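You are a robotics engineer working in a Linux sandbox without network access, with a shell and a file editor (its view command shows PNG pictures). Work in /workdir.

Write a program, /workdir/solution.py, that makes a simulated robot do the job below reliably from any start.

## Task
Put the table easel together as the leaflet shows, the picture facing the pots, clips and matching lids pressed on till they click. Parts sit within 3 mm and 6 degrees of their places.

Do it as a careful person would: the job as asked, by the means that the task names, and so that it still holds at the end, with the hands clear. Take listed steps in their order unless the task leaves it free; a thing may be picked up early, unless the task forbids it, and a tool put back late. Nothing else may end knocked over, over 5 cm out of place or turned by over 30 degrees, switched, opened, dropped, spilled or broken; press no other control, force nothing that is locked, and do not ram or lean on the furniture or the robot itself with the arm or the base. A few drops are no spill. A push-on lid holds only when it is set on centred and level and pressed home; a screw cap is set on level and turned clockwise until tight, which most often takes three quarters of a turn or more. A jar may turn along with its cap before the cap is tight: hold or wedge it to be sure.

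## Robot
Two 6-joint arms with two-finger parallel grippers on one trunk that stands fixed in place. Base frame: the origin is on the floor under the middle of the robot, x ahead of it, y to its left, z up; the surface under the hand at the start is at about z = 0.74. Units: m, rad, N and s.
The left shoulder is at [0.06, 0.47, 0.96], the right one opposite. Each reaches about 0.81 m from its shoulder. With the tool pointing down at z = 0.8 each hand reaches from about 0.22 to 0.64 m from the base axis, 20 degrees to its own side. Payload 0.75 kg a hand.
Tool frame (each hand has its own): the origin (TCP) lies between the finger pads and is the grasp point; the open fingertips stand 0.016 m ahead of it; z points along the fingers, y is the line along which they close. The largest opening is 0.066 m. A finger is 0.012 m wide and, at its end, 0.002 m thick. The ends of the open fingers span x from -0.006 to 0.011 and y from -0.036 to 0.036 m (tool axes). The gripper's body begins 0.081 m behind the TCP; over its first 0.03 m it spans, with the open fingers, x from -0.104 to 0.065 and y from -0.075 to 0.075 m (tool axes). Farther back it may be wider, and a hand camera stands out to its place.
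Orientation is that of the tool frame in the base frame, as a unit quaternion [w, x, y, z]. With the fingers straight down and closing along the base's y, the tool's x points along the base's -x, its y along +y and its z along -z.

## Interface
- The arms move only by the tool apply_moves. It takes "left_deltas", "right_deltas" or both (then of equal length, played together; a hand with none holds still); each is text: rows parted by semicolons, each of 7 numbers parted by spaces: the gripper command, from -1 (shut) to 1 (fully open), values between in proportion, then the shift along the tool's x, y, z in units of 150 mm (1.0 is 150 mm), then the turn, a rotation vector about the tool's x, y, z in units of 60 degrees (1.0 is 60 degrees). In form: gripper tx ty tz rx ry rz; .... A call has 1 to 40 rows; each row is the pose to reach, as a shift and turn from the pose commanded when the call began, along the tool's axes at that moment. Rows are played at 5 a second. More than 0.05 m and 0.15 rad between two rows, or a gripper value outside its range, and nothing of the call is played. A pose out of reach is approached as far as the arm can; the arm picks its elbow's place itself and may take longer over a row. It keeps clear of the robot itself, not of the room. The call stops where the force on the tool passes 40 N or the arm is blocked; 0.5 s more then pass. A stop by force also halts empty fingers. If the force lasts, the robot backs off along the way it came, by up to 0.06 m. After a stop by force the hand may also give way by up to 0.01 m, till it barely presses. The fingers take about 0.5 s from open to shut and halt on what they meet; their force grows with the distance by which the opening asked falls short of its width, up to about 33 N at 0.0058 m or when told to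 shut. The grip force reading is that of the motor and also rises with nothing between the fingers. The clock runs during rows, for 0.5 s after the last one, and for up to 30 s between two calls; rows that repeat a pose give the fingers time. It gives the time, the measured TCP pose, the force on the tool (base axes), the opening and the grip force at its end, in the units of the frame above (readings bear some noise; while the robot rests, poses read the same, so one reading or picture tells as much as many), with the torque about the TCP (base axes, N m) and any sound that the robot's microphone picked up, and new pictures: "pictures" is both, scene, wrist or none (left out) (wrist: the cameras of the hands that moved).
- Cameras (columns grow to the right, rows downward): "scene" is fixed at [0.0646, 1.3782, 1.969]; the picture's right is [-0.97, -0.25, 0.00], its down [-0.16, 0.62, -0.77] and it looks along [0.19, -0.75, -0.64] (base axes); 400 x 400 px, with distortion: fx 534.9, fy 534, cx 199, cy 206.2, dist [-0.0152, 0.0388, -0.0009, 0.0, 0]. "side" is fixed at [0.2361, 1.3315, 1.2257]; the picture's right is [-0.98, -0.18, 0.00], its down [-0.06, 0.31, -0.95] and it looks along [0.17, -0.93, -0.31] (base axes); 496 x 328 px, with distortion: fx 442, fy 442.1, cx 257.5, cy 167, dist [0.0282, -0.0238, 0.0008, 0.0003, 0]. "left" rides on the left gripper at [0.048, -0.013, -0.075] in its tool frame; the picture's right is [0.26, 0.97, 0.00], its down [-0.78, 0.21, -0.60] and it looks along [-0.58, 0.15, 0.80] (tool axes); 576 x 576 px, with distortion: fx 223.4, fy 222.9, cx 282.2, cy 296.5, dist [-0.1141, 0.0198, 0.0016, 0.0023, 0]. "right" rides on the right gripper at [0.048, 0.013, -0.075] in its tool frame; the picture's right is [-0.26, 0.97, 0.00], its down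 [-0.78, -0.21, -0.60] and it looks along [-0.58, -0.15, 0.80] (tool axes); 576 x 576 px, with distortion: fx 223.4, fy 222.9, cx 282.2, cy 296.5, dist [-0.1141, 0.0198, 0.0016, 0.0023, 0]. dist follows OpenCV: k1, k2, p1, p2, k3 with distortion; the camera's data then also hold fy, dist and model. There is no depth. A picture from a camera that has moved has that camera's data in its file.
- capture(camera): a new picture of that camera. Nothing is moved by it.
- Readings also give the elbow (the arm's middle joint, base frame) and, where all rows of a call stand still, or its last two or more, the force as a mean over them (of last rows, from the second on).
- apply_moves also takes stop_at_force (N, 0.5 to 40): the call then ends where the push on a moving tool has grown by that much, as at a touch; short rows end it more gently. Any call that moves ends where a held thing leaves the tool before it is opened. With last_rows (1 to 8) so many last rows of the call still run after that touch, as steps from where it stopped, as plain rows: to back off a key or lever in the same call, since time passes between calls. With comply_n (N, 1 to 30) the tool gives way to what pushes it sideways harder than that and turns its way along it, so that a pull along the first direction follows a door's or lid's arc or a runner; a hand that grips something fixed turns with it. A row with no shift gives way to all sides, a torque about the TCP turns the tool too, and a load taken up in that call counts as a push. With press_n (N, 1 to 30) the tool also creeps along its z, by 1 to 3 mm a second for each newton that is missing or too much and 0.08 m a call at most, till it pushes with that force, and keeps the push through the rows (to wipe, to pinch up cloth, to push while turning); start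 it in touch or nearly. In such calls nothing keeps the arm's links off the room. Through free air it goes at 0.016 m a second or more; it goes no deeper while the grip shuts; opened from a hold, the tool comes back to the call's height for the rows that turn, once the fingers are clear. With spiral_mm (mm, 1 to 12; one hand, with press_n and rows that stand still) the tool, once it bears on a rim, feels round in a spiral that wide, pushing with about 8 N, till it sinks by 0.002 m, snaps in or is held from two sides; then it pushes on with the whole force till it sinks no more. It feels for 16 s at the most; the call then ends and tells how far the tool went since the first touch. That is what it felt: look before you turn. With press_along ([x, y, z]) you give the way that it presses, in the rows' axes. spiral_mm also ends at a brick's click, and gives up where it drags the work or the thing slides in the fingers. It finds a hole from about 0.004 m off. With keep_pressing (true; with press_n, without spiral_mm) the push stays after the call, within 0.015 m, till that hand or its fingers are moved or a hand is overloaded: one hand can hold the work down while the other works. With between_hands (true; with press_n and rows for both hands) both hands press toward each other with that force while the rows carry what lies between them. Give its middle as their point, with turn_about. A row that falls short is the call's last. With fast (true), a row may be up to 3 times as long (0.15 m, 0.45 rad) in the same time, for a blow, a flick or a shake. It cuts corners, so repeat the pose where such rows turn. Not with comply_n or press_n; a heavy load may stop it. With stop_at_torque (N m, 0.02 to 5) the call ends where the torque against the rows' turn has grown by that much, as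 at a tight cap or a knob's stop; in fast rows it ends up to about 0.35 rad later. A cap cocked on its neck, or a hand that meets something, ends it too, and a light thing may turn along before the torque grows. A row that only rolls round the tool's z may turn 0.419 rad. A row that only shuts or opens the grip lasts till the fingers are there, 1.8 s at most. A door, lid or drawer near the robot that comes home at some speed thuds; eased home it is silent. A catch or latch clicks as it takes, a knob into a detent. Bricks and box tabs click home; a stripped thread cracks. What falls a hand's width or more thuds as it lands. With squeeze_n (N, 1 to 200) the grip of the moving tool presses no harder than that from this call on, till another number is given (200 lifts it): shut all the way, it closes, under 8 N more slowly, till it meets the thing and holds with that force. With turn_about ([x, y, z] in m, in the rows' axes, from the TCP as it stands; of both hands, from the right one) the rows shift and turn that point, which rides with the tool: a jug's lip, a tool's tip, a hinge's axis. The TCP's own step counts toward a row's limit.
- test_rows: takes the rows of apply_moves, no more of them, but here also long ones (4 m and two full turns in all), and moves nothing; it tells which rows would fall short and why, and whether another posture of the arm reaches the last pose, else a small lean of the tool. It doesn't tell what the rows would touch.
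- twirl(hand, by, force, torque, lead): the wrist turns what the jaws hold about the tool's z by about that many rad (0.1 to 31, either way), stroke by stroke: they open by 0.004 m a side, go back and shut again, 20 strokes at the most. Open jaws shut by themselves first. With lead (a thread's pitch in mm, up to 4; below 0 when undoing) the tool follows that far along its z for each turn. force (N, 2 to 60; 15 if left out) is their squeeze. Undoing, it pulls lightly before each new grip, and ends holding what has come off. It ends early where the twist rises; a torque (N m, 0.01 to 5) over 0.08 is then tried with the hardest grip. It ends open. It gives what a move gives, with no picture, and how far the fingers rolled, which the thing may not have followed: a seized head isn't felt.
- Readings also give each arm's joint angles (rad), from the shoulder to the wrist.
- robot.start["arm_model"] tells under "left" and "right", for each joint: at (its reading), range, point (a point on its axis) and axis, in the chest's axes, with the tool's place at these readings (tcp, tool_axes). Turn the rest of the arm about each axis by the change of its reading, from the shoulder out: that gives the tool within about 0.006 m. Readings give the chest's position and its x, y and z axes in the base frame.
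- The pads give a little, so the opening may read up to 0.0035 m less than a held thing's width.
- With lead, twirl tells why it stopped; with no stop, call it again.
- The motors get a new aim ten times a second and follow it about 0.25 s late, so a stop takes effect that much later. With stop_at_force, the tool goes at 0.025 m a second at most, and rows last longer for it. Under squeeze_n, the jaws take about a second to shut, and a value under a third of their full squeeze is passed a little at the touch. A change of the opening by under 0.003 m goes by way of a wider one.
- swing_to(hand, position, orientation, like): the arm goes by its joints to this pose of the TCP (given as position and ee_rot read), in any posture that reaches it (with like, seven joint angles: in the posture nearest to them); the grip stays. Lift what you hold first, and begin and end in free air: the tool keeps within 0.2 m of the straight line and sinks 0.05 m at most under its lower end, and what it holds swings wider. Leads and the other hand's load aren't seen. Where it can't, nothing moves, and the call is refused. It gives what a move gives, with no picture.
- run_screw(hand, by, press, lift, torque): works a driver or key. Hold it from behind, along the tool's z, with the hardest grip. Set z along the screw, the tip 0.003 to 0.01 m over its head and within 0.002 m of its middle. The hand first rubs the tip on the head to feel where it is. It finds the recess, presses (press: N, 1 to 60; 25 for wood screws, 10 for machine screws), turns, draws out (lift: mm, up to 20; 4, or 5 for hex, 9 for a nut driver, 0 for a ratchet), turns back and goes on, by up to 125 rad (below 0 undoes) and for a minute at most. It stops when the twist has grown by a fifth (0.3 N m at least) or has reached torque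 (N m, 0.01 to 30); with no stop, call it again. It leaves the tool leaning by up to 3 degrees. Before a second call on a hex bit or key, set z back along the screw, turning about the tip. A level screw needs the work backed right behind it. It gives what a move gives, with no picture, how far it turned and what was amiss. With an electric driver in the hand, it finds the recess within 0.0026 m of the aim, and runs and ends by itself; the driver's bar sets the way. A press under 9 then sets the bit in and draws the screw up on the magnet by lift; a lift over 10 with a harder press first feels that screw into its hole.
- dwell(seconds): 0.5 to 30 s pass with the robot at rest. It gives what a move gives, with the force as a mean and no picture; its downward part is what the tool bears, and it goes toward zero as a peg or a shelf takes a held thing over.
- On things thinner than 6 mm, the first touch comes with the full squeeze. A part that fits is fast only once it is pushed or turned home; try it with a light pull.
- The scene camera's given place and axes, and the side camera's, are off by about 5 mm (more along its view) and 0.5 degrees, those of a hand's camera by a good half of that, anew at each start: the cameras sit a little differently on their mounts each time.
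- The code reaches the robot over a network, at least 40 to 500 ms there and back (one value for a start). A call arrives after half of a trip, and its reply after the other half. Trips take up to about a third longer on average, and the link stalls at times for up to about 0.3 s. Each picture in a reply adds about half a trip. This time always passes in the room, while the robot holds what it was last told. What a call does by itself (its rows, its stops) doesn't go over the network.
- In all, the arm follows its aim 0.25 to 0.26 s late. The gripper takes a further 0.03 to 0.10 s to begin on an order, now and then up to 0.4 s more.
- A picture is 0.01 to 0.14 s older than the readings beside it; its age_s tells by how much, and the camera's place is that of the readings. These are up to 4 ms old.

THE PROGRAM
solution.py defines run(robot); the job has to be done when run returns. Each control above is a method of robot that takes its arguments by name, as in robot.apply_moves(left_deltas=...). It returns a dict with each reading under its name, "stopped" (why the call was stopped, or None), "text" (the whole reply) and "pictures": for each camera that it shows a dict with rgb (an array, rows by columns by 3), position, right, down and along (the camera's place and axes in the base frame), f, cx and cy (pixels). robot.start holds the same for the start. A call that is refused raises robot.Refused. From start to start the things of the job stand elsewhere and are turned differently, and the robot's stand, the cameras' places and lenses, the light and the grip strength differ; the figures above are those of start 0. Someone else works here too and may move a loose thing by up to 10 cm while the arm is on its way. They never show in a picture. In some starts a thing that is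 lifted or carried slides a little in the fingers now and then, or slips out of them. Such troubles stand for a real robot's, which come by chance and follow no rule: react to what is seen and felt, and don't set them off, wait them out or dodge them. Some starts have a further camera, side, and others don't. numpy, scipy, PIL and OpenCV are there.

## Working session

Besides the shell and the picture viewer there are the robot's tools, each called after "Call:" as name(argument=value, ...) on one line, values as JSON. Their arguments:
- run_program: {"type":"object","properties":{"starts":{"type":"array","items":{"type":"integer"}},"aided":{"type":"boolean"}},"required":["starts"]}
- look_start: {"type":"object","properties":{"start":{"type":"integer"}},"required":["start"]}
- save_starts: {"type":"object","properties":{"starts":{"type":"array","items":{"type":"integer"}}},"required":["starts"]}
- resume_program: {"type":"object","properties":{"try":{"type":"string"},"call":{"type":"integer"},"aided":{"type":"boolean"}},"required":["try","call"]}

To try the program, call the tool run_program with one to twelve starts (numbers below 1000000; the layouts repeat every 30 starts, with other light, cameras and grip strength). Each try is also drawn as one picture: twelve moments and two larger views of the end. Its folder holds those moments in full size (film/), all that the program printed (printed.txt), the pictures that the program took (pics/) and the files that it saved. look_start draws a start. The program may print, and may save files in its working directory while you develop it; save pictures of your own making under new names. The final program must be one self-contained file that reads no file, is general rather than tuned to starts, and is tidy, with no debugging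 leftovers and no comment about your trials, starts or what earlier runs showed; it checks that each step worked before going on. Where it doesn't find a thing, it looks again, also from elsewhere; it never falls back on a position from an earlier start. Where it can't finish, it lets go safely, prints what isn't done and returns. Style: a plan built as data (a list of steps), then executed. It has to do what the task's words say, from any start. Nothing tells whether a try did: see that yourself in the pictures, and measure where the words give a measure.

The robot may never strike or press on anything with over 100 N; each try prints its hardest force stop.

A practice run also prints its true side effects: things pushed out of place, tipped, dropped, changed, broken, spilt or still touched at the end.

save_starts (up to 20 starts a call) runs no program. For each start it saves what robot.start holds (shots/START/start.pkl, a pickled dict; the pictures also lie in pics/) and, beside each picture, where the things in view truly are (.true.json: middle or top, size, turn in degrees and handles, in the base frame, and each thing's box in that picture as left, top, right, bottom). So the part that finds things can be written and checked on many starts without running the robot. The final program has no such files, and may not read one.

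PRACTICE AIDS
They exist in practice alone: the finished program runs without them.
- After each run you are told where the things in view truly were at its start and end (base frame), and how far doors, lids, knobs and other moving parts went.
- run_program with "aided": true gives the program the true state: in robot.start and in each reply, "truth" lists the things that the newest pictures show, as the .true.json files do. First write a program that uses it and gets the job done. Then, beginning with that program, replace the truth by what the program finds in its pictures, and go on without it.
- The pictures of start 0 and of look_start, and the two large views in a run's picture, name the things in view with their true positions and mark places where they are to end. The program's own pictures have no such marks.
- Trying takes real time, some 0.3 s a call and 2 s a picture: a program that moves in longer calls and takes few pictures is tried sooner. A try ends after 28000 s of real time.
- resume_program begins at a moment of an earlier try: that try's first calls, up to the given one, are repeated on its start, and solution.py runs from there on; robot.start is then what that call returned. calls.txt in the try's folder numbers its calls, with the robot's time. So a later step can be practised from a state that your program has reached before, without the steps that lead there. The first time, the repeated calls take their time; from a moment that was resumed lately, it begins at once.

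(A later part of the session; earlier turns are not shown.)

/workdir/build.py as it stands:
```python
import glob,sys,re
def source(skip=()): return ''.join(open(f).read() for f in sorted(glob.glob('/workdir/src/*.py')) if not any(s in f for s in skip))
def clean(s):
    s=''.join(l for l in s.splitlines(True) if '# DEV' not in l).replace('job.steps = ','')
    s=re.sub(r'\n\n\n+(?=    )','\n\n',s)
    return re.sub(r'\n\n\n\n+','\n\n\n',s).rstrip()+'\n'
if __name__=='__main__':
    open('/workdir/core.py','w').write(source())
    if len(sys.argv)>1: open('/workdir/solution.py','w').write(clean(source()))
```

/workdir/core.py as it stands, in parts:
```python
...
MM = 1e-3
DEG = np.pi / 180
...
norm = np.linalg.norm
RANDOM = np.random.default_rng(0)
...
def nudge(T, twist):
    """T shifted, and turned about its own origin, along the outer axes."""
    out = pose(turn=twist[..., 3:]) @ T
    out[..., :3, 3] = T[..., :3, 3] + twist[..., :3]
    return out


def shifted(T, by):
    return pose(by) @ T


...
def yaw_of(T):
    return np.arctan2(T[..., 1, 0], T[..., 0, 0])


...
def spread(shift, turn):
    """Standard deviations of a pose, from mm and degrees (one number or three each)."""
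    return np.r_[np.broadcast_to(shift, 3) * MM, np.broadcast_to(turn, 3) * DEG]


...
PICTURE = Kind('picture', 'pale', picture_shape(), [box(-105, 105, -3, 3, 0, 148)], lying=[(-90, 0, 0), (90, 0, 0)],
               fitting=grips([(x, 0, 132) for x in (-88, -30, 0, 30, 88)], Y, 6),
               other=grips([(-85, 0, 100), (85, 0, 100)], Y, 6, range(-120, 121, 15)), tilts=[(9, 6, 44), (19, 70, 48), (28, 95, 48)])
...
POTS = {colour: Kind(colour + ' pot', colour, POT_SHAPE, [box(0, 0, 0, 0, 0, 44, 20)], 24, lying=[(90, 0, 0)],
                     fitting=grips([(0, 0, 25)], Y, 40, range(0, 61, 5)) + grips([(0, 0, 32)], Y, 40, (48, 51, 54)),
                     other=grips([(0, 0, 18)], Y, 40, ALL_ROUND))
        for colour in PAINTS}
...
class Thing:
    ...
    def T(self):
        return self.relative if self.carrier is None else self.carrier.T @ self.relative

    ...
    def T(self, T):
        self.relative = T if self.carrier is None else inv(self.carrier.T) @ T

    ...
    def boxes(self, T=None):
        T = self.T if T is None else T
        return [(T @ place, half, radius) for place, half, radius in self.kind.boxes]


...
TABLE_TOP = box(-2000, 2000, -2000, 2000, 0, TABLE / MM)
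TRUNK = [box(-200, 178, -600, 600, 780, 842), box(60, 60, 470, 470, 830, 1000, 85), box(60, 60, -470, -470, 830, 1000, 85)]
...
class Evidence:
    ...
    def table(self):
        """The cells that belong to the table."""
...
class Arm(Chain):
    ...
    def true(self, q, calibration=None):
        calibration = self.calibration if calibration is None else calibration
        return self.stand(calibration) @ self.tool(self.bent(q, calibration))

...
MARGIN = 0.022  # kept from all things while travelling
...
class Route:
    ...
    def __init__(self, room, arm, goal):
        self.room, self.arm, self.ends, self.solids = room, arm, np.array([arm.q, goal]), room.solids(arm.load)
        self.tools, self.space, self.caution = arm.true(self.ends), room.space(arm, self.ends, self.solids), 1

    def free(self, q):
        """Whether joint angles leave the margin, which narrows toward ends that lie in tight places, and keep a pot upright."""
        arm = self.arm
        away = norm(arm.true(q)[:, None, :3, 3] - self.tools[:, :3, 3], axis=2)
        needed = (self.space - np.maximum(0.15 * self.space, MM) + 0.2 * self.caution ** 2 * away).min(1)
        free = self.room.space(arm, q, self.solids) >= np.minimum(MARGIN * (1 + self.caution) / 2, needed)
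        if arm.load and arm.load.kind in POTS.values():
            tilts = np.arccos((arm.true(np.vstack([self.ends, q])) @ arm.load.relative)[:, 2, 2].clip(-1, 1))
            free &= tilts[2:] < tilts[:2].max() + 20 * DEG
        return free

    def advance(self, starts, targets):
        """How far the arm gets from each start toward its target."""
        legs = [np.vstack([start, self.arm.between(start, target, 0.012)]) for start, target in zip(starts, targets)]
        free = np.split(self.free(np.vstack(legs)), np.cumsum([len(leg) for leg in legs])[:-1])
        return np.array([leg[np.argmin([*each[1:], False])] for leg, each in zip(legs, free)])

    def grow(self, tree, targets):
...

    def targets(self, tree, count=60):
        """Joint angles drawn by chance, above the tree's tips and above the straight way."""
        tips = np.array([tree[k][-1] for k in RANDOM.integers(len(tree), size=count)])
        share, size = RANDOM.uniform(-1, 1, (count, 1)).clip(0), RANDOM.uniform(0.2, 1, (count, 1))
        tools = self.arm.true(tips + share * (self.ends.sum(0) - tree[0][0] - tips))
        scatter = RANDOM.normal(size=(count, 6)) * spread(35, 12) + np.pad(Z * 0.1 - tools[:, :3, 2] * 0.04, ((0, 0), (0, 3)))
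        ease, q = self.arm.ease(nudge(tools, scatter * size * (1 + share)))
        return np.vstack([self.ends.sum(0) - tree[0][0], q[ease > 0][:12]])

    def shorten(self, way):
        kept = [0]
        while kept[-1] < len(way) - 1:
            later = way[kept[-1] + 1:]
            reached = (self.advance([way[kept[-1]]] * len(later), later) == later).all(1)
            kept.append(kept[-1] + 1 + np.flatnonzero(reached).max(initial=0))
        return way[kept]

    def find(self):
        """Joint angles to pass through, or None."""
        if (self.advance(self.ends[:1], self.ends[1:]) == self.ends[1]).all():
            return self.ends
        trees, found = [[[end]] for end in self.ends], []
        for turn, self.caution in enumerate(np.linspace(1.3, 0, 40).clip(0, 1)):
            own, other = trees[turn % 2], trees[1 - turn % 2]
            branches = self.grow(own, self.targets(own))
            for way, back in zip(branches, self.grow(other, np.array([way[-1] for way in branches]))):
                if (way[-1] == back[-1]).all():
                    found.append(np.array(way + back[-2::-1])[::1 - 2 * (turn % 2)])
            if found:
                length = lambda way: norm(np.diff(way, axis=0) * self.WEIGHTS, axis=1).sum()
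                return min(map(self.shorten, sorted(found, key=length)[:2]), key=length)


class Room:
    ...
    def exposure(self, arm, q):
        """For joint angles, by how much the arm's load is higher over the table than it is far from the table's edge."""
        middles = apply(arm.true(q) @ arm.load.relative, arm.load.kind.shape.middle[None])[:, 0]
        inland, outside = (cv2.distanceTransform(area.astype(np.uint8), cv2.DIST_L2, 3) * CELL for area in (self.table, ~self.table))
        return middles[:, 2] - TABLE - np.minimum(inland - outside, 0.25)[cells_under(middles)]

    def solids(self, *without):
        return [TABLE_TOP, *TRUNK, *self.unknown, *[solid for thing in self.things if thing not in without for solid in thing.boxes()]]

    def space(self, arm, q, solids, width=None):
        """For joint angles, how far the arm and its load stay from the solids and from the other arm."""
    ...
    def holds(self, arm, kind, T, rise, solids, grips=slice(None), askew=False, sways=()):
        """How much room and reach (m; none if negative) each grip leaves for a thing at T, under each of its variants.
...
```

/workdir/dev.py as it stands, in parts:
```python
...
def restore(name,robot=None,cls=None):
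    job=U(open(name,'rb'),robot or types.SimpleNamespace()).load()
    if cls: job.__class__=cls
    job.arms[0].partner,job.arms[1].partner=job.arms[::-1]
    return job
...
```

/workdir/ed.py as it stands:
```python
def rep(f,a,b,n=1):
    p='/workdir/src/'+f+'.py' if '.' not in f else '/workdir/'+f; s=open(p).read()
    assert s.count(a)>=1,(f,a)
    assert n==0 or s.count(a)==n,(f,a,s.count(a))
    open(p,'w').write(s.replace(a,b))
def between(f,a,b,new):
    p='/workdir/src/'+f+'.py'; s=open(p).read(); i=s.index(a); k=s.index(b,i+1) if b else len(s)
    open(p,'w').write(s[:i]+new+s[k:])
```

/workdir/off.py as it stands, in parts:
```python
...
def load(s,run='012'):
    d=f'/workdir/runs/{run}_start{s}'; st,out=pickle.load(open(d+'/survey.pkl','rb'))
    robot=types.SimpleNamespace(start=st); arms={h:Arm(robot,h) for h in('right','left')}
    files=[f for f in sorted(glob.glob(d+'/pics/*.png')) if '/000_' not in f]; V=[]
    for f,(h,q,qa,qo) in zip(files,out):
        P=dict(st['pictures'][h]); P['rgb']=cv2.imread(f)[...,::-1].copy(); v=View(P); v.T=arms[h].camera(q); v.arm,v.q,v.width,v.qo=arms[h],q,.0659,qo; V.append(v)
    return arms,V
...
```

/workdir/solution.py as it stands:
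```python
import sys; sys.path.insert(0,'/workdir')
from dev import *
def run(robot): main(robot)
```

```bash
cd /workdir; python3 - <<'E'
from ed import *
rep('h_room','''        self.tools, self.space, self.caution = arm.true(self.ends), room.space(arm, self.ends, self.solids), 1
''','''        self.tools, self.space, self.caution = arm.true(self.ends), room.space(arm, self.ends, self.solids), 2
''')
between('h_room','''    def free(self, q):''','''    def advance(''','''    def free(self, q):
        """Whether joint angles leave the margin, which narrows toward ends that lie in tight places, and keep a pot upright.

        As long as the caution is over 1, a load also has to stay low and well over the table."""
        arm, caution = self.arm, min(self.caution, 1)
        away = norm(arm.true(q)[:, None, :3, 3] - self.tools[:, :3, 3], axis=2)
        needed = (self.space - np.maximum(0.15 * self.space, MM) + 0.2 * caution ** 2 * away).min(1)
        free = self.room.space(arm, q, self.solids) >= np.minimum(MARGIN * (1 + caution) / 2, needed)
        if arm.load and self.caution > 1:
            exposures = self.room.exposure(arm, np.vstack([self.ends, q]))
            free &= exposures[2:] < max(*exposures[:2], -0.03) + 0.03 + 0.25 * (2 - self.caution) ** 2
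        if arm.load and arm.load.kind in POTS.values():
            tilts = np.arccos((arm.true(np.vstack([self.ends, q])) @ arm.load.relative)[:, 2, 2].clip(-1, 1))
            free &= tilts[2:] < tilts[:2].max() + 20 * DEG
        return free

''')
between('h_room','''    def targets(''','''    def shorten(''','''    def targets(self, tree, count=60):
        """Joint angles drawn by chance, above the tree's tips and above the straight way."""
        arm, goal = self.arm, self.ends.sum(0) - tree[0][0]
        tips = np.array([tree[k][-1] for k in RANDOM.integers(len(tree), size=count)])
        share, size = RANDOM.uniform(-1, 1, (count, 1)).clip(0), RANDOM.uniform(0.2, 1, (count, 1))
        tools = arm.true(tips + share * (goal - tips))
        straight = (1 - share) * arm.true(tips)[:, :3, 3] + share * arm.true(goal)[:3, 3]
        tools = shifted(tools, (straight - tools[:, :3, 3]) * (arm.load is not None and self.caution > 1))
        scatter = RANDOM.normal(size=(count, 6)) * spread(35, 12) + np.pad(Z * 0.1 - tools[:, :3, 2] * 0.04, ((0, 0), (0, 3)))
        ease, q = arm.ease(nudge(tools, scatter * size * (1 + share)))
        return np.vstack([goal, q[ease > 0][:12]])

''')
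rep('h_room','''enumerate(np.linspace(1.3, 0, 40).clip(0, 1))''','''enumerate(np.r_[np.linspace(2, 1, 20), np.linspace(1, 0, 30)])''')
E
cat > ex.py <<'E'
import sys,numpy as np
R=[l.split() for f in sys.argv[1:] for l in open(f) if 'EXPO' in l]
e=np.array([[float(r[-12]),float(r[-11]),float(r[-9]),float(r[-7]),float(r[-5][:]),float(r[-1][:-1])] for r in R])
print(len(e),'max>0.05',(e[:,2]>.05).sum(),'>0.1',(e[:,2]>.1).sum(),'>0.15',(e[:,2]>.15).sum(),'mean',e[:,2].clip(0).mean().round(3),'z',e[:,3].mean().round(3),'len',e[:,4].sum(),'time',e[:,5].sum().round(),e[:,5].max())
E
sed -i 's/float(r\[-12\]),float(r\[-11\])/float(r[-12]),float(r[-11])/' ex.py; python3 ex.py o1.txt o2.txt
python3 build.py; export OMP_NUM_THREADS=1 OPENBLAS_NUM_THREADS=1
(python3 paper.py -r 0 1 2 3 14 > o1.txt 2>&1 &  python3 paper.py -r 4 5 6 7 8 > o2.txt 2>&1; wait); grep -h "EXPO\|#####\|NOROUTE" o1.txt o2.txt | awk '{ if ($1!="EXPO" || $(NF-8)>0.1) print }'; python3 ex.py o1.txt o2.txt
```

```text
   EXPO side       ends -0.12 -0.07 max -0.07 zmax 0.91 len 24 nodes 3 0.2s
   EXPO side       ends -0.12 -0.14 max -0.08 zmax 0.91 len 19 nodes 3 0.1s
   EXPO rail       ends -0.01 -0.06 max 0.03 zmax 0.97 len 47 nodes 5 0.8s
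   EXPO rail       ends -0.02 -0.06 max -0.02 zmax 0.96 len 9 nodes 2 0.0s
   EXPO rail       ends -0.12 -0.12 max -0.00 zmax 0.97 len 61 nodes 4 1.3s
   EXPO picture    ends -0.12 -0.07 max 0.08 zmax 1.04 len 30 nodes 5 1.7s
   EXPO clip       ends -0.10 0.01 max 0.02 zmax 0.98 len 26 nodes 3 0.1s
   EXPO clip       ends -0.21 -0.21 max -0.20 zmax 0.79 len 11 nodes 2 0.0s
   EXPO clip       ends -0.21 -0.03 max -0.00 zmax 0.99 len 76 nodes 3 0.3s
   EXPO clip       ends -0.02 -0.03 max -0.02 zmax 0.97 len 15 nodes 2 0.0s
   EXPO yellow pot ends -0.19 -0.06 max -0.01 zmax 0.96 len 35 nodes 3 0.3s
   EXPO red pot    ends -0.13 -0.10 max -0.10 zmax 0.87 len 21 nodes 3 0.2s
   EXPO brown pot  ends -0.12 -0.15 max -0.09 zmax 0.82 len 17 nodes 3 0.2s
   EXPO yellow lid ends 0.03 -0.05 max 0.05 zmax 0.84 len 23 nodes 3 0.2s
   EXPO red lid    ends -0.01 -0.09 max 0.02 zmax 0.82 len 11 nodes 3 0.1s
   EXPO brown lid  ends -0.03 -0.13 max -0.01 zmax 0.82 len 24 nodes 3 0.1s
   EXPO brown lid  ends -0.08 -0.13 max -0.08 zmax 0.82 len 9 nodes 2 0.0s
##### 0 not done [] 37s
   EXPO side       ends -0.12 0.05 max 0.05 zmax 0.98 len 36 nodes 4 0.4s
   EXPO side       ends -0.12 -0.12 max -0.01 zmax 0.98 len 36 nodes 3 0.3s
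   EXPO rail       ends -0.09 0.04 max 0.06 zmax 0.98 len 26 nodes 3 0.2s
   EXPO rail       ends -0.09 -0.03 max -0.00 zmax 0.88 len 20 nodes 3 0.1s
   EXPO rail       ends -0.04 -0.03 max -0.03 zmax 0.84 len 9 nodes 2 0.0s
   EXPO rail       ends -0.03 -0.06 max 0.05 zmax 0.99 len 50 nodes 7 1.4s
   EXPO picture    ends -0.03 0.00 max 0.08 zmax 1.02 len 39 nodes 4 1.9s
   EXPO clip       ends -0.06 0.12 max 0.13 zmax 1.03 len 38 nodes 3 0.2s
   EXPO clip       ends 0.12 0.12 max 0.12 zmax 0.99 len 11 nodes 2 0.0s
   EXPO clip       ends -0.21 0.01 max 0.01 zmax 0.96 len 20 nodes 3 0.1s
   EXPO yellow pot ends -0.14 0.01 max 0.03 zmax 0.87 len 21 nodes 3 0.3s
   EXPO red pot    ends -0.20 -0.06 max -0.06 zmax 0.85 len 15 nodes 3 0.2s
   EXPO brown pot  ends -0.11 -0.13 max -0.02 zmax 0.88 len 18 nodes 3 0.2s
   EXPO yellow lid ends -0.09 0.02 max 0.05 zmax 0.84 len 17 nodes 3 0.2s
   EXPO red lid    ends -0.18 -0.05 max -0.00 zmax 0.88 len 20 nodes 3 0.1s
   EXPO brown lid  ends -0.21 -0.12 max -0.12 zmax 0.85 len 27 nodes 3 0.2s
##### 1 not done [] 38s
   EXPO clip       ends -0.02 -0.05 max -0.02 zmax 0.79 len 33 nodes 2 0.0s
   EXPO clip       ends -0.05 -0.05 max -0.05 zmax 0.79 len 9 nodes 2 0.0s
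   EXPO yellow lid ends -0.07 -0.15 max -0.03 zmax 0.90 len 27 nodes 3 0.2s
   EXPO side       ends -0.12 -0.01 max 0.05 zmax 1.02 len 32 nodes 4 0.5s
   EXPO side       ends -0.11 -0.03 max -0.01 zmax 0.95 len 15 nodes 3 0.1s
   EXPO rail       ends -0.10 0.03 max 0.06 zmax 1.00 len 34 nodes 3 0.3s
   EXPO rail       ends -0.18 0.19 max 0.19 zmax 0.97 len 29 nodes 3 0.2s
   EXPO rail       ends 0.19 -0.01 max 0.19 zmax 0.97 len 19 nodes 3 0.2s
   EXPO picture    ends -0.12 0.03 max 0.14 zmax 1.02 len 36 nodes 5 1.7s
   EXPO clip       ends -0.00 0.08 max 0.11 zmax 0.98 len 24 nodes 4 0.3s
   EXPO clip       ends -0.05 -0.02 max -0.02 zmax 0.79 len 57 nodes 2 0.0s
   EXPO clip       ends -0.03 -0.02 max -0.02 zmax 0.78 len 35 nodes 2 0.0s
   EXPO clip       ends -0.02 0.00 max 0.00 zmax 0.79 len 59 nodes 2 0.0s
   EXPO clip       ends -0.01 0.00 max 0.00 zmax 0.79 len 43 nodes 2 0.0s
   EXPO clip       ends 0.00 0.06 max 0.14 zmax 1.02 len 35 nodes 5 1.1s
   EXPO yellow pot ends -0.09 0.03 max 0.08 zmax 0.91 len 35 nodes 7 1.0s
   EXPO red pot    ends -0.08 0.02 max 0.05 zmax 0.89 len 24 nodes 5 0.7s
   EXPO brown pot  ends -0.20 0.01 max 0.09 zmax 0.99 len 38 nodes 5 2.6s
   EXPO yellow lid ends -0.15 0.04 max 0.11 zmax 1.00 len 40 nodes 5 1.4s
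   EXPO red lid    ends -0.05 0.03 max 0.07 zmax 0.88 len 32 nodes 4 0.8s
   EXPO brown lid  ends -0.04 0.02 max 0.05 zmax 0.84 len 28 nodes 3 0.3s
   EXPO brown lid  ends 0.04 0.02 max 0.04 zmax 0.83 len 11 nodes 2 0.0s
##### 2 not done [] 74s
   EXPO brown lid  ends -0.09 -0.04 max -0.00 zmax 0.88 len 27 nodes 4 0.3s
   EXPO red lid    ends -0.07 -0.04 max 0.00 zmax 0.83 len 24 nodes 4 0.4s
   EXPO side       ends -0.00 -0.04 max 0.09 zmax 1.05 len 41 nodes 4 1.1s
   EXPO side       ends -0.07 -0.06 max -0.04 zmax 0.90 len 14 nodes 3 0.1s
   EXPO rail       ends -0.12 0.00 max 0.03 zmax 0.97 len 29 nodes 5 0.5s
   EXPO rail       ends -0.05 -0.04 max 0.02 zmax 0.86 len 64 nodes 5 2.3s
   EXPO rail       ends 0.01 -0.04 max 0.01 zmax 0.84 len 9 nodes 2 0.0s
   EXPO picture    ends -0.12 -0.00 max 0.12 zmax 1.07 len 32 nodes 4 1.9s
   EXPO clip       ends -0.07 -0.01 max -0.01 zmax 0.79 len 16 nodes 2 0.0s
   EXPO clip       ends -0.06 -0.01 max -0.01 zmax 0.79 len 14 nodes 2 0.0s
   EXPO clip       ends -0.01 0.05 max 0.07 zmax 0.97 len 21 nodes 3 0.3s
   EXPO clip       ends -0.05 0.03 max 0.11 zmax 0.99 len 64 nodes 5 2.0s
   EXPO clip       ends 0.06 0.03 max 0.06 zmax 0.97 len 11 nodes 2 0.0s
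   EXPO yellow pot ends -0.03 -0.00 max 0.03 zmax 0.87 len 29 nodes 6 0.7s
   EXPO red pot    ends -0.20 -0.01 max 0.13 zmax 1.03 len 46 nodes 7 2.9s
   EXPO brown pot  ends -0.11 -0.03 max -0.00 zmax 0.86 len 27 nodes 5 0.8s
   EXPO brown pot  ends -0.00 -0.03 max 0.02 zmax 0.84 len 10 nodes 3 0.3s
   EXPO yellow lid ends -0.21 0.01 max 0.10 zmax 1.03 len 41 nodes 6 1.7s
   EXPO yellow lid ends 0.06 0.01 max 0.09 zmax 0.89 len 12 nodes 3 0.1s
   EXPO red lid    ends -0.04 0.00 max 0.04 zmax 0.91 len 36 nodes 4 0.6s
   EXPO brown lid  ends -0.04 -0.01 max 0.01 zmax 0.87 len 35 nodes 4 0.4s
##### 3 not done [] 66s
   EXPO clip       ends -0.15 -0.02 max -0.02 zmax 0.82 len 40 nodes 3 0.2s
   EXPO clip       ends -0.05 -0.02 max -0.02 zmax 0.80 len 13 nodes 2 0.0s
   EXPO brown lid  ends -0.09 -0.00 max 0.02 zmax 0.90 len 25 nodes 3 0.1s
   EXPO rail       ends -0.07 -0.07 max -0.00 zmax 0.90 len 40 nodes 3 0.2s
   EXPO side       ends -0.12 -0.02 max -0.02 zmax 0.94 len 32 nodes 3 0.2s
   EXPO side       ends -0.12 -0.14 max -0.08 zmax 0.91 len 22 nodes 3 0.2s
   EXPO rail       ends -0.07 -0.02 max 0.01 zmax 0.94 len 29 nodes 4 0.3s
   EXPO rail       ends -0.18 -0.04 max -0.00 zmax 0.93 len 76 nodes 4 1.2s
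   EXPO rail       ends -0.04 -0.10 max 0.07 zmax 0.99 len 49 nodes 7 1.6s
   EXPO picture    ends -0.12 -0.04 max 0.08 zmax 1.03 len 30 nodes 4 1.3s
   EXPO clip       ends -0.05 0.06 max 0.08 zmax 0.98 len 56 nodes 4 0.7s
   EXPO clip       ends 0.08 0.06 max 0.08 zmax 0.97 len 15 nodes 2 0.0s
   EXPO clip       ends 0.00 -0.03 max 0.03 zmax 0.98 len 31 nodes 3 0.5s
   EXPO clip       ends 0.03 -0.03 max 0.03 zmax 0.98 len 9 nodes 2 0.0s
   EXPO yellow pot ends -0.09 -0.03 max -0.00 zmax 0.84 len 20 nodes 3 0.2s
   EXPO red pot    ends -0.15 -0.09 max -0.08 zmax 0.84 len 34 nodes 3 0.4s
   EXPO red pot    ends -0.09 -0.09 max -0.08 zmax 0.81 len 9 nodes 2 0.0s
   EXPO brown pot  ends -0.12 -0.14 max -0.07 zmax 0.83 len 24 nodes 3 0.2s
   EXPO yellow lid ends -0.13 -0.01 max 0.02 zmax 0.87 len 38 nodes 4 0.4s
   EXPO red lid    ends -0.20 -0.07 max -0.07 zmax 0.84 len 37 nodes 3 0.3s
   EXPO brown lid  ends -0.00 -0.13 max -0.00 zmax 0.94 len 26 nodes 3 0.2s
##### 14 not done [] 54s
   EXPO side       ends -0.11 -0.05 max -0.04 zmax 0.95 len 27 nodes 3 0.2s
   EXPO side       ends -0.11 -0.14 max -0.00 zmax 0.99 len 38 nodes 3 0.3s
   EXPO rail       ends 0.04 -0.06 max 0.07 zmax 0.99 len 27 nodes 4 0.4s
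   EXPO rail       ends -0.16 -0.05 max -0.00 zmax 0.90 len 19 nodes 3 0.1s
   EXPO rail       ends -0.05 -0.14 max 0.03 zmax 0.99 len 84 nodes 7 2.8s
   EXPO picture    ends -0.12 -0.09 max 0.05 zmax 1.03 len 36 nodes 6 1.5s
   EXPO clip       ends -0.06 0.02 max 0.05 zmax 0.96 len 32 nodes 3 0.2s
   EXPO clip       ends 0.03 0.02 max 0.03 zmax 0.96 len 11 nodes 2 0.0s
   EXPO clip       ends -0.20 -0.03 max -0.03 zmax 0.96 len 22 nodes 3 0.1s
   EXPO yellow pot ends -0.08 -0.08 max -0.00 zmax 0.87 len 26 nodes 3 0.3s
   EXPO red pot    ends -0.04 -0.14 max -0.03 zmax 0.82 len 16 nodes 3 0.2s
   EXPO brown pot  ends -0.20 -0.19 max -0.16 zmax 0.83 len 14 nodes 3 0.2s
   EXPO yellow lid ends -0.21 -0.06 max -0.01 zmax 0.88 len 33 nodes 3 0.2s
   EXPO red lid    ends -0.19 -0.12 max -0.11 zmax 0.86 len 13 nodes 3 0.1s
   EXPO brown lid  ends -0.01 -0.18 max 0.02 zmax 0.87 len 22 nodes 3 0.1s
##### 4 not done [] 37s
   EXPO side       ends -0.08 -0.00 max -0.00 zmax 0.90 len 25 nodes 3 0.2s
   EXPO side       ends -0.09 -0.11 max -0.09 zmax 0.87 len 16 nodes 2 0.0s
   EXPO rail       ends -0.07 0.00 max 0.03 zmax 0.95 len 45 nodes 3 0.2s
   EXPO rail       ends 0.01 0.00 max 0.01 zmax 0.95 len 11 nodes 2 0.0s
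   EXPO rail       ends -0.19 -0.06 max 0.04 zmax 1.02 len 32 nodes 4 0.9s
   EXPO picture    ends -0.12 -0.01 max 0.10 zmax 1.03 len 33 nodes 5 1.8s
   EXPO clip       ends 0.01 0.07 max 0.09 zmax 0.97 len 33 nodes 3 0.2s
   EXPO clip       ends -0.03 -0.00 max 0.07 zmax 0.99 len 29 nodes 5 0.7s
   EXPO yellow pot ends -0.20 0.01 max 0.13 zmax 1.08 len 70 nodes 6 7.5s
   EXPO yellow pot ends 0.05 0.01 max 0.05 zmax 0.86 len 9 nodes 2 0.0s
   EXPO red pot    ends -0.04 -0.04 max -0.01 zmax 0.84 len 26 nodes 3 0.3s
   EXPO red pot    ends -0.03 -0.04 max -0.03 zmax 0.82 len 9 nodes 2 0.0s
   EXPO brown pot  ends 0.02 -0.09 max 0.05 zmax 0.84 len 29 nodes 3 0.4s
   EXPO brown pot  ends -0.02 -0.09 max -0.02 zmax 0.82 len 11 nodes 2 0.0s
   EXPO yellow lid ends -0.11 0.02 max 0.04 zmax 0.93 len 41 nodes 4 0.4s
   EXPO red lid    ends -0.08 -0.02 max 0.00 zmax 0.87 len 43 nodes 3 0.2s
   EXPO brown lid  ends -0.02 -0.07 max -0.01 zmax 0.84 len 31 nodes 3 0.2s
   EXPO brown lid  ends -0.05 -0.07 max -0.05 zmax 0.83 len 9 nodes 2 0.0s
##### 5 not done [] 44s
   EXPO clip       ends -0.04 0.00 max 0.00 zmax 0.79 len 31 nodes 2 0.0s
   EXPO clip       ends -0.03 0.00 max 0.00 zmax 0.79 len 19 nodes 2 0.0s
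   EXPO side       ends -0.08 -0.02 max 0.06 zmax 1.02 len 38 nodes 4 0.8s
   EXPO side       ends -0.11 -0.13 max -0.07 zmax 0.90 len 21 nodes 3 0.2s
   EXPO rail       ends -0.04 -0.02 max 0.02 zmax 0.95 len 50 nodes 6 0.9s
   EXPO rail       ends 0.01 -0.02 max 0.04 zmax 0.96 len 14 nodes 3 0.1s
   EXPO rail       ends -0.18 -0.11 max -0.11 zmax 0.84 len 16 nodes 3 0.1s
   EXPO rail       ends -0.11 -0.08 max 0.05 zmax 0.99 len 51 nodes 4 2.0s
   EXPO picture    ends -0.12 -0.03 max 0.09 zmax 1.06 len 30 nodes 4 2.3s
   EXPO clip       ends 0.00 0.06 max 0.13 zmax 0.98 len 38 nodes 5 1.4s
   EXPO clip       ends 0.11 0.06 max 0.11 zmax 0.97 len 11 nodes 2 0.0s
   EXPO clip       ends -0.15 -0.02 max 0.00 zmax 0.98 len 31 nodes 4 0.2s
   EXPO yellow pot ends -0.01 -0.01 max 0.01 zmax 0.94 len 42 nodes 4 0.5s
   EXPO red pot    ends -0.20 -0.06 max -0.01 zmax 0.92 len 27 nodes 3 0.3s
   EXPO brown pot  ends -0.20 -0.10 max -0.08 zmax 0.85 len 22 nodes 3 0.2s
   EXPO yellow lid ends -0.07 0.00 max 0.03 zmax 0.91 len 27 nodes 3 0.1s
   EXPO red lid    ends -0.06 -0.05 max -0.01 zmax 0.83 len 38 nodes 3 0.2s
   EXPO brown lid  ends -0.06 -0.09 max -0.02 zmax 0.84 len 18 nodes 3 0.2s
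   EXPO brown lid  ends -0.03 -0.09 max -0.03 zmax 0.84 len 9 nodes 2 0.0s
##### 6 not done [] 53s
   EXPO side       ends -0.09 -0.05 max -0.01 zmax 0.95 len 26 nodes 3 0.2s
   EXPO side       ends -0.09 -0.14 max -0.03 zmax 0.96 len 93 nodes 3 0.6s
   EXPO side       ends -0.11 -0.14 max -0.11 zmax 0.88 len 15 nodes 2 0.0s
   EXPO rail       ends -0.05 -0.06 max -0.01 zmax 0.98 len 25 nodes 3 0.4s
   EXPO rail       ends -0.18 -0.08 max 0.02 zmax 0.96 len 36 nodes 5 0.7s
   EXPO rail       ends -0.08 -0.13 max 0.02 zmax 0.98 len 45 nodes 6 0.9s
   EXPO picture    ends -0.12 -0.07 max 0.05 zmax 1.03 len 41 nodes 6 1.9s
   EXPO clip       ends 0.01 0.03 max 0.06 zmax 0.98 len 32 nodes 4 0.3s
   EXPO clip       ends 0.05 0.03 max 0.08 zmax 0.98 len 10 nodes 3 0.1s
   EXPO clip       ends -0.05 -0.03 max 0.06 zmax 0.98 len 37 nodes 5 1.1s
   EXPO clip       ends 0.00 -0.03 max 0.03 zmax 1.00 len 9 nodes 3 0.1s
   EXPO yellow pot ends -0.06 -0.06 max -0.02 zmax 0.85 len 18 nodes 3 0.3s
   EXPO red pot    ends -0.04 -0.12 max -0.00 zmax 0.87 len 22 nodes 3 0.2s
   EXPO red pot    ends -0.05 -0.12 max -0.05 zmax 0.85 len 10 nodes 2 0.0s
   EXPO brown pot  ends 0.02 -0.18 max 0.04 zmax 0.83 len 28 nodes 3 0.3s
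   EXPO yellow lid ends -0.17 -0.05 max -0.00 zmax 0.97 len 37 nodes 3 0.2s
   EXPO red lid    ends -0.20 -0.10 max -0.10 zmax 0.86 len 26 nodes 3 0.2s
   EXPO brown lid  ends -0.13 -0.16 max -0.12 zmax 0.84 len 27 nodes 3 0.2s
##### 7 not done [] 69s
   EXPO clip       ends -0.05 0.02 max 0.04 zmax 0.83 len 13 nodes 3 0.1s
   EXPO side       ends -0.12 -0.06 max 0.04 zmax 1.02 len 36 nodes 3 0.9s
   EXPO side       ends -0.12 -0.14 max -0.03 zmax 0.96 len 85 nodes 3 0.7s
   EXPO side       ends -0.10 -0.14 max -0.10 zmax 0.89 len 15 nodes 2 0.0s
   EXPO rail       ends -0.05 -0.06 max -0.00 zmax 0.96 len 44 nodes 5 0.9s
   EXPO rail       ends -0.12 -0.14 max 0.00 zmax 0.98 len 35 nodes 6 0.6s
   EXPO picture    ends -0.12 -0.09 max 0.04 zmax 1.03 len 28 nodes 4 1.1s
   EXPO clip       ends -0.03 0.01 max 0.05 zmax 0.97 len 43 nodes 6 0.9s
   EXPO clip       ends 0.05 0.01 max 0.08 zmax 0.98 len 14 nodes 3 0.1s
   EXPO clip       ends 0.02 -0.03 max 0.09 zmax 0.98 len 45 nodes 5 1.5s
   EXPO clip       ends -0.02 -0.03 max -0.02 zmax 0.97 len 9 nodes 2 0.0s
   EXPO yellow pot ends -0.08 -0.08 max -0.04 zmax 0.86 len 23 nodes 3 0.3s
   EXPO red pot    ends -0.20 -0.13 max -0.10 zmax 0.89 len 22 nodes 3 0.3s
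   EXPO brown pot  ends -0.20 -0.19 max -0.15 zmax 0.84 len 19 nodes 3 0.2s
   EXPO yellow lid ends -0.07 -0.06 max -0.02 zmax 0.83 len 17 nodes 3 0.2s
   EXPO yellow lid ends -0.03 -0.06 max -0.03 zmax 0.82 len 11 nodes 2 0.0s
   EXPO red lid    ends -0.08 -0.12 max -0.05 zmax 0.83 len 19 nodes 3 0.2s
   EXPO red lid    ends -0.07 -0.12 max -0.07 zmax 0.83 len 9 nodes 2 0.0s
   EXPO brown lid  ends -0.06 -0.18 max -0.03 zmax 0.87 len 25 nodes 3 0.2s
##### 8 not done [] 40sTraceback (most recent call last):
  File "/workdir/ex.py", line 3, in <module>
    e=np.array([[float(r[-12]),float(r[-11]),float(r[-9]),float(r[-7]),float(r[-5][:]),float(r[-1][:-1])] for r in R])
                 ~~~~~^^^^^^^^
ValueError: could not convert string to float: 'ends'
Traceback (most recent call last):
  File "/workdir/ex.py", line 3, in <module>
    e=np.array([[float(r[-12]),float(r[-11]),float(r[-9]),float(r[-7]),float(r[-5][:]),float(r[-1][:-1])] for r in R])
                 ~~~~~^^^^^^^^
ValueError: could not convert string to float: 'ends'
```

```bash
cd /workdir; cat src/d_parts.py | sed -n 1,203p; grep -n "face\|push\|no hand" runs/044_start15/log.txt | tail -22
```

```text
# ---------------------------------------------------------------- the parts (drawn in mm)

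def box(x0, x1, y0, y1, z0, z1, radius=0, tip=0):
    """A box, grown sideways by a radius and tipped about x: its pose, its half sizes and the radius."""
    low, high = np.array([x0, y0, z0]) * MM, np.array([x1, y1, z1]) * MM
    return pose((low + high) / 2, X * tip * DEG), (high - low) / 2, radius * MM


def grips(points, closing, width, angles=range(-90, 91, 10)):
    """Tool poses that pinch these points, from above and leaning to either side, each with the width between the pads."""
    ahead = frame((0, 0, 0), np.cross(closing, -Z), closing, -Z) if abs(closing[2]) < 0.5 else frame((0, 0, 0), X, Z, -Y)
    return [(pose(np.array(point) * MM) @ ahead @ spin(Y, angle * DEG) @ spin(Z, flip) @ pose(-PINCH), width * MM)
            for point in points for angle in angles for flip in (0, np.pi)]


class Kind:
    """What is known of a sort of thing: its shape, its colour, boxes that enclose it, and how it can lie and be held."""

    def __init__(self, name, colour, shape, boxes, turns=1, lying=(), fitting=(), other=(), tilts=()):
        self.name, self.colour, self.shape, self.boxes = name, colour, shape.done(), boxes
        self.symmetries = spin(Z, np.arange(turns) * 2 * np.pi / turns)
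        self.round = turns > 2
        # A thin thing can also be pinched askew: it tilts by an angle about some height, if the fingers gape so much more.
        tilted = [(turn @ pose(Z * z * MM, X * sign * angle * DEG) @ pose(-Z * z * MM), gape * MM)
                  for angle, z, gape in tilts for sign in (-1, 1) for turn in self.symmetries]
        self.variants = np.array([*self.symmetries, *[T for T, _ in tilted]])
        self.gapes = 2 * PLAY + np.array([0] * turns + [gape for _, gape in tilted])
        stances = [np.eye(4)] + [pose(turn=np.array(turn) * DEG) for turn in lying]
        self.stances = [shifted(T, Z * (TABLE - apply(T, shape.points)[:, 2].min())) for T in stances]
        self.grips = np.array([T for T, _ in [*fitting, *other]])
        self.widths = np.array([width for _, width in [*fitting, *other]])
        self.fitting = np.arange(len(self.grips)) < len(fitting)
        self.skin = shape.points[shape.ranks < shape.lengths / (12 * MM)]


def finger_section(sign, width, x0, x1, y0, y1):
    return rectangle(x0, x1, sign * (width / MM / 2 + y0), sign * (width / MM / 2 + y1))


def finger(sign, width):
    """The corners of a finger's blade and of its root, in the tool's frame."""
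    layer = lambda z, *bounds: np.insert(finger_section(sign, width, *bounds), 2, z, axis=1) * MM
    return (np.vstack([layer(16, *BLADE_TIP), layer(-40, *BLADE_ROOT)]), np.vstack([layer(z, -28, 25, 6.5, 27.5) for z in (-39, -70)]))


def fingertips_shape():
    shape = Shape()
    for sign in (-1, 1):
        shape.prism(finger_section(sign, OPEN, *BLADE_ROOT), 2, -40, 16, top=finger_section(sign, OPEN, *BLADE_TIP))
    shape.edges = [edge for edge in shape.edges if edge[2] > -26 * MM]
    return shape


OPEN = 0.066
PLAY = 0.006  # the least gap between an open finger and the thing
BLADE_TIP, BLADE_ROOT = (-2, 7.7, 0, 1.65), (-22.8, 18.8, 5.7, 26.5)
FINGERTIPS = Kind('fingertips', None, fingertips_shape(), [])
FINGERTIPS.shape.sharp[:] = False
PINCH = np.array([2.8, 0, 11]) * MM
WELLS, PAINTS = (-75, 0, 75), ('yellow', 'red', 'brown')
SLOPE = 15 * DEG
ALL_ROUND = range(-180, 180, 15)


def base_shape():
    shape = Shape().prism(rectangle(-130, 130, -102.5, 102.5), 2, 0, 20)
    for x in (-90, 90):
        shape.prism(rectangle(x - 5, x + 5, 12, 72.6), 2, 6, 20, pocket=True)
    for x in WELLS:
        shape.prism(circle(x, -67.5, 21), 2, 6, 20, pocket=True).paint(circle(x, -67.5, 29), 2, 20, 1)
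    return shape


def side_shape():
    tab = [(-16.5, 13), (-16.5, 3), (-13.5, 0), (40.4, 0), (43.4, 3), (43.4, 13)]
    top = [(63.5, 13), (50.3, 153), *notch(35.5, 25.4, 153, 140.8, 2), (4.3, 153)]
    foot = [(-26.6, 36.8), *notch(-37.5, -47.6, 36.8, 24.7, 2), (-63.5, 36.8), (-63.5, 13)]
    return Shape().prism(tab + top + foot, 0, -4.5, 4.5)


def rail_shape():
    bottom = [(-110, 0), *notch(-95.1, -84.9, 0, 10, 2), *notch(84.9, 95.1, 0, 10, 2), (110, 0)]
    return Shape().prism(bottom + [(110, 34), (-110, 34)], 1, -4.5, 4.5)


def picture_shape():
    top = [(105, 148), *notch(76, 44.3, 148, 143, 1.8), *notch(-44.3, -76, 148, 143, 1.8), (-105, 148)]
    shape = Shape().prism([(-105, 0), (105, 0)] + top, 1, -3, 3)
    for outline in rectangle(-97.5, 97.5, 9.5, 138.1), circle(-35, 84, 11.5), circle(39, 71.1, 9.1):
        shape.paint(outline, 1, -3, -1)
    return shape


def rest_shape():
    bar = [(-75, 10), (75, 10), (75, 26), *[p for y in (52, 0, -52) for p in notch(y + 5, y - 5, 26, 14, 0.1)], (-75, 26)]
    return Shape().prism(rectangle(-75, 75, -75, 75), 2, 0, 10).prism(bar, 0, -70, -50).prism(bar, 0, 50, 70)


BASE = Kind('base', 'bright', base_shape(), [box(-130, 130, -102.5, 102.5, 0, 20)],
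            fitting=grips([(-37.5, -67.5, 16), (37.5, -67.5, 16)], X, 33, range(-40, 41, 10)),
            other=grips([(-116, 42, 16), (116, 42, 16)], X, 35, range(-40, 41, 10)))
SIDE = Kind('side', 'green', side_shape(),
            [box(-4.5, 4.5, -63.5, 63.5, 13, 37), box(-4.5, 4.5, -16.5, 43.4, 0, 13), box(-4.5, 4.5, 4, 57, 37, 153),
             box(-4.5, 4.5, -11, 21, 31, 151, tip=-15), box(-4.5, 4.5, 40, 58, 14, 152, tip=5.4)],
            lying=[(0, 90, 0), (0, -90, 0)],
            fitting=grips([(0, 13.5, z) for z in (50, 75, 100, 120)], X, 9),
            other=grips([(0, 45, 60), (0, 35, 115), (0, -5, 35)], X, 9, ALL_ROUND)
            + grips([(0, 25, 130)], Y, 53, ALL_ROUND) + grips([(0, -30, 25)], Z, 24, ALL_ROUND))
RAIL = Kind('rail', 'orange', rail_shape(), [box(-110, 110, -4.5, 4.5, 0, 34)], 2, lying=[(90, 0, 0)],
            fitting=grips([(x, 0, 20) for x in (0, 20, 40, 60)], Y, 9) + grips([(x, 2.5, 17) for x in (0, 30)], Z, 34, ALL_ROUND),
            other=grips([(80, 0, 24), (100, 0, 24)], Y, 9) + grips([(65, 2.5, 17)], Z, 34, ALL_ROUND),
            tilts=[(18, 20, 8), (30, 22, 12), (45, 25, 16)])
PICTURE = Kind('picture', 'pale', picture_shape(), [box(-105, 105, -3, 3, 0, 148)], lying=[(-90, 0, 0), (90, 0, 0)],
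               fitting=grips([(x, 0, 132) for x in (-88, -30, 0, 30, 88)], Y, 6),
               other=grips([(-85, 0, 100), (85, 0, 100)], Y, 6, range(-120, 121, 15)), tilts=[(9, 6, 44), (19, 70, 48), (28, 95, 48)])
CLIP = Kind('clip', 'grey', Shape().prism([(-9, 0), *notch(-3.4, 3.4, 0, 16, 2.3), (9, 0), (9, 30), (-9, 30)], 0, -15, 15),
            [box(-15, 15, -9, 9, 0, 30)], 2, lying=[(90, 0, 0), (0, 90, 0), (180, 0, 0)],
            fitting=grips([(0, 0, 20)], Y, 18),
            other=grips([(0, 0, 15)], Y, 18, ALL_ROUND) + grips([(0, 0, 20)], X, 30, ALL_ROUND) + grips([(0, 0, 15)], Z, 30, ALL_ROUND))
POT_SHAPE = Shape().lathe([(0, 0), (18, 0), (20, 2), (20, 35.3), (17.7, 35.3), (17.7, 44), (15, 44), (15, 37), (0, 37)])
LID_SHAPE = Shape().lathe([(18.5, 0), (22, 0), (22, 12.6), (7.2, 12.6), (7.2, 9), (18.5, 9)])
POTS = {colour: Kind(colour + ' pot', colour, POT_SHAPE, [box(0, 0, 0, 0, 0, 44, 20)], 24, lying=[(90, 0, 0)],
                     fitting=grips([(0, 0, 25)], Y, 40, range(0, 61, 5)) + grips([(0, 0, 32)], Y, 40, (48, 51, 54)),
                     other=grips([(0, 0, 18)], Y, 40, ALL_ROUND))
        for colour in PAINTS}
LIDS = {colour: Kind(colour + ' lid', colour, LID_SHAPE, [box(0, 0, 0, 0, 0, 12.6, 22)], 24,
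                     fitting=grips([(0, 0, 8.5)], Y, 44, range(0, 61, 5)), other=grips([(0, 0, 6.3)], Y, 44, ALL_ROUND))
        for colour in PAINTS}
BLOCK = Kind('slotted block', 'brown', Shape().prism(rectangle(-70, 70, -57.5, 57.5), 2, 0, 30), [box(-70, 70, -57.5, 57.5, 0, 30)], 2)
REST = Kind('slotted rest', 'brown', rest_shape(), [box(-75, 75, -75, 75, 0, 14), box(-70, -50, -75, 75, 0, 26), box(50, 70, -75, 75, 0, 26)], 2)
LEAFLET = Kind('leaflet', 'pale', Shape().prism([(-96.5, 0), (-95.5, 0), (45, 265), (44, 265)], 0, -210, 210),
               [box(-210, 210, -29, -22, -18, 283, tip=-28), box(-210, 210, -90, 97, 0, 12), box(-210, 210, 0, 97, 0, 170)])


class Thing:
    """A thing on the table. Its pose is kept relative to what carries it: a hand, the base, or nothing."""

    def __init__(self, kind, T):
        self.kind, self.carrier, self.relative = kind, None, T

    @property
    def T(self):
        return self.relative if self.carrier is None else self.carrier.T @ self.relative

    @T.setter
    def T(self, T):
        self.relative = T if self.carrier is None else inv(self.carrier.T) @ T

    @property
    def middle(self):
        return apply(self.T, self.kind.shape.middle)[0]

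    def ride(self, carrier):
        T, self.carrier = self.T, carrier
        self.T = T

    def boxes(self, T=None):
        T = self.T if T is None else T
        return [(T @ place, half, radius) for place, half, radius in self.kind.boxes]


# ---------------------------------------------------------------- distances

TABLE_TOP = box(-2000, 2000, -2000, 2000, 0, TABLE / MM)
TRUNK = [box(-200, 178, -600, 600, 780, 842), box(60, 60, 470, 470, 830, 1000, 85), box(60, 60, -470, -470, 830, 1000, 85)]


def distances(points, solid):
    """Signed distances of points from a box."""
    T, half, radius = solid
    over = abs((points - T[:3, 3]) @ T[:3, :3]) - half
    x, y, z = over[..., 0], over[..., 1], over[..., 2]
    flat = np.hypot(np.maximum(x, 0), np.maximum(y, 0)) + np.minimum(np.maximum(x, y), 0) - radius
    return np.hypot(np.maximum(flat, 0), np.maximum(z, 0)) + np.minimum(np.maximum(flat, z), 0)


def clearance(centres, radii, boxes, enough=0.04):
    """For each set of balls, the least distance to any box, up to `enough`."""
    least = np.full(len(centres), enough)
    if len(centres):
        low, high = centres.min(1) - np.max(radii) - enough, centres.max(1) + np.max(radii) + enough
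        for solid in boxes:
            middle, extent = solid[0][:3, 3], abs(solid[0][:3, :3]) @ solid[1] + solid[2]
            near = ((low < middle + extent) & (high > middle - extent)).all(1) & (least > -0.02)
            if near.any():
                least[near] = np.minimum(least[near], (distances(centres[near], solid) - radii).min(1))
    return least


def hand_balls(width):
    """Balls (centre and radius) that fill the gripper, in the tool's frame, for one opening or several."""
    depth = np.array([0, 0.07, 0.15, 0.25, 0.37, 0.5, 0.65, 0.82, 1])[:, None]
    tips, roots = rectangle(-2, 7.7, 0, 1.7) + [(2.8, 0)], rectangle(-23, 21, 5.7, 26.5) + [(0, 5.7)]
    blade = np.vstack([np.r_[tip, 16, 0] + depth * np.r_[np.subtract(root, tip), -56, 0] for tip, root in zip(tips, roots)])
    jaw = np.vstack([blade, [(x, 17, z, 12) for x in (-19, -2, 15) for z in (-48, -66)]]) * MM
    jaw = jaw + np.multiply.outer(width, [[0, 0.5, 0, 0]])
    body = [(x, y, -92, 14) for x in (-8, 8) for y in range(-60, 61, 20)] + [(x, y, -104, 15) for x in (-22, 20) for y in (-18, 18)]
    body += [(x, y, z, 0) for x in (-21, -7, 7, 21) for y in (-75, 75) for z in (-78, -102)] + [(50, y, -93, 19) for y in (-14, 14)]
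    body += [(x, y, z, 25) for x, z in ((-92, -116), (-70, -110)) for y in (-8, 8)]
    body += [(-46, 0, -120, 18), (0, 0, -130, 42), (0, 0, -170, 36), (0, 0, -205, 40)]
    return np.concatenate([jaw, jaw * [1, -1, 1, 1], np.broadcast_to(np.array(body) * MM, jaw.shape[:-2] + (len(body), 4))], -2)


47:    push5  [[-1.2, 1.2, 1.9], [-1.3, 1.4, 0.4]] [0.2 0.5 0.1] [ 7.4 -5.6 10.6] []
113:    push5  [[-0.5, 0.2, -0.3], [-0.5, 0.2, -0.3]] [-0.1 -0.1 -0. ] [11.4  5.7  3.3] []
202:    face 0.79 [ 2.6 -2.8 -0.6 -1.6 -0.   0.9]
203:no hand reaches the top of the picture
204:    face 0.8 [ 2.7 -3.3 -0.8 -2.   0.1  1.3]
205:no hand reaches the top of the picture
206:    face 0.85 [ 1.5 -1.8 -0.6 -1.3  0.2  0. ]
207:  push right 0.024698463103929542 0.9396926207859081
208:  pushed [-1.35596891  2.26295766 -0.2814184 ]
209:    face 0.88 [ 1.3  1.5 -0.3 -0.1 -0.1 -0.2]
```

```bash
cd /workdir; cat > t12.py <<'E'
from dev import *
import glob
j=restore(glob.glob('runs/044_start15/ck_395*')[0],cls=Job); st=[s for s in j.steps if s.kind is PICTURE][0]
print(j.base.T[:3,3].round(2),yaw_of(j.base.T)/DEG)
n=PICTURE.fitting
for name,sol in (('none',[TABLE_TOP,*TRUNK]),('all',j.solids(st.part))):
  for arm in j.arms:
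    m=j.holds(arm,PICTURE,st.part.T,Z*0,sol,n)[0]
    print(name,arm.name,(m.reshape(5,-1).max(1)*1e3).round(1), m.reshape(5,-1).argmax(1)//2*10-90)
for t in j.things:
  if t.carrier is j.base and t is not st.part:
    print(t.kind.name,[(j.holds(arm,PICTURE,st.part.T,Z*0,[TABLE_TOP,*t.boxes()],n)[0].reshape(5,-1).max(1)*1e3).round(1) for arm in j.arms])
E
python3 t12.py
```

```text
[ 0.45 -0.07  0.74] -81.75195704071612
none right [-1.2  0.8 12.  12.  12. ] [40 40 50 50 50]
none left [12.  12.  12.  -0.3 -0.1] [-80 -80 -60 -50 -70]
all right [-1.2 -0.9 -0.8 -0.2  0.3] [40 40 30 30 70]
all left [ 0.3 -0.5 -0.4 -0.3 -0.1] [-60 -40 -40 -50 -70]
side [array([-1.2,  0.8, 12. , 12. ,  0.3]), array([12. , 12. , 12. , -0.3, -0.1])]
side [array([-1.2,  0.8, 12. , 12. , 12. ]), array([ 0.3, 12. , 11. , -0.3, -0.1])]
rail [array([-1.2,  0.8, 12. , 12. , 12. ]), array([12. , 12. , 12. , -0.3, -0.1])]
rail [array([-1.2, -0.9, -0.8, -0.2,  1.7]), array([ 3.1, -0.5, -0.4, -0.3, -0.1])]
yellow pot [array([-1.2,  0.8, 12. , 12. , 12. ]), array([12. , 12. , 12. , -0.3, -0.1])]
red pot [array([-1.2,  0.8, 12. , 12. , 12. ]), array([12. , 12. , 12. , -0.3, -0.1])]
brown pot [array([-1.2,  0.8, 12. , 12. , 12. ]), array([12. , 12. , 12. , -0.3, -0.1])]
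yellow lid [array([-1.2,  0.8, 12. , 12. , 12. ]), array([12. , 12. , 12. , -0.3, -0.1])]
red lid [array([-1.2,  0.8, 12. , 12. , 12. ]), array([12. , 12. , 12. , -0.3, -0.1])]
brown lid [array([-1.2,  0.8, 12. , 12. , 12. ]), array([12. , 12. , 12. , -0.3, -0.1])]
clip [array([-1.2,  0.8, 12. , 12. , 12. ]), array([ 6.7, -1.1,  1.5, -0.3, -0.1])]
clip [array([-1.2,  0.8,  2. , -0.2,  6.9]), array([12. , 12. , 12. , -0.3, -0.1])]
```

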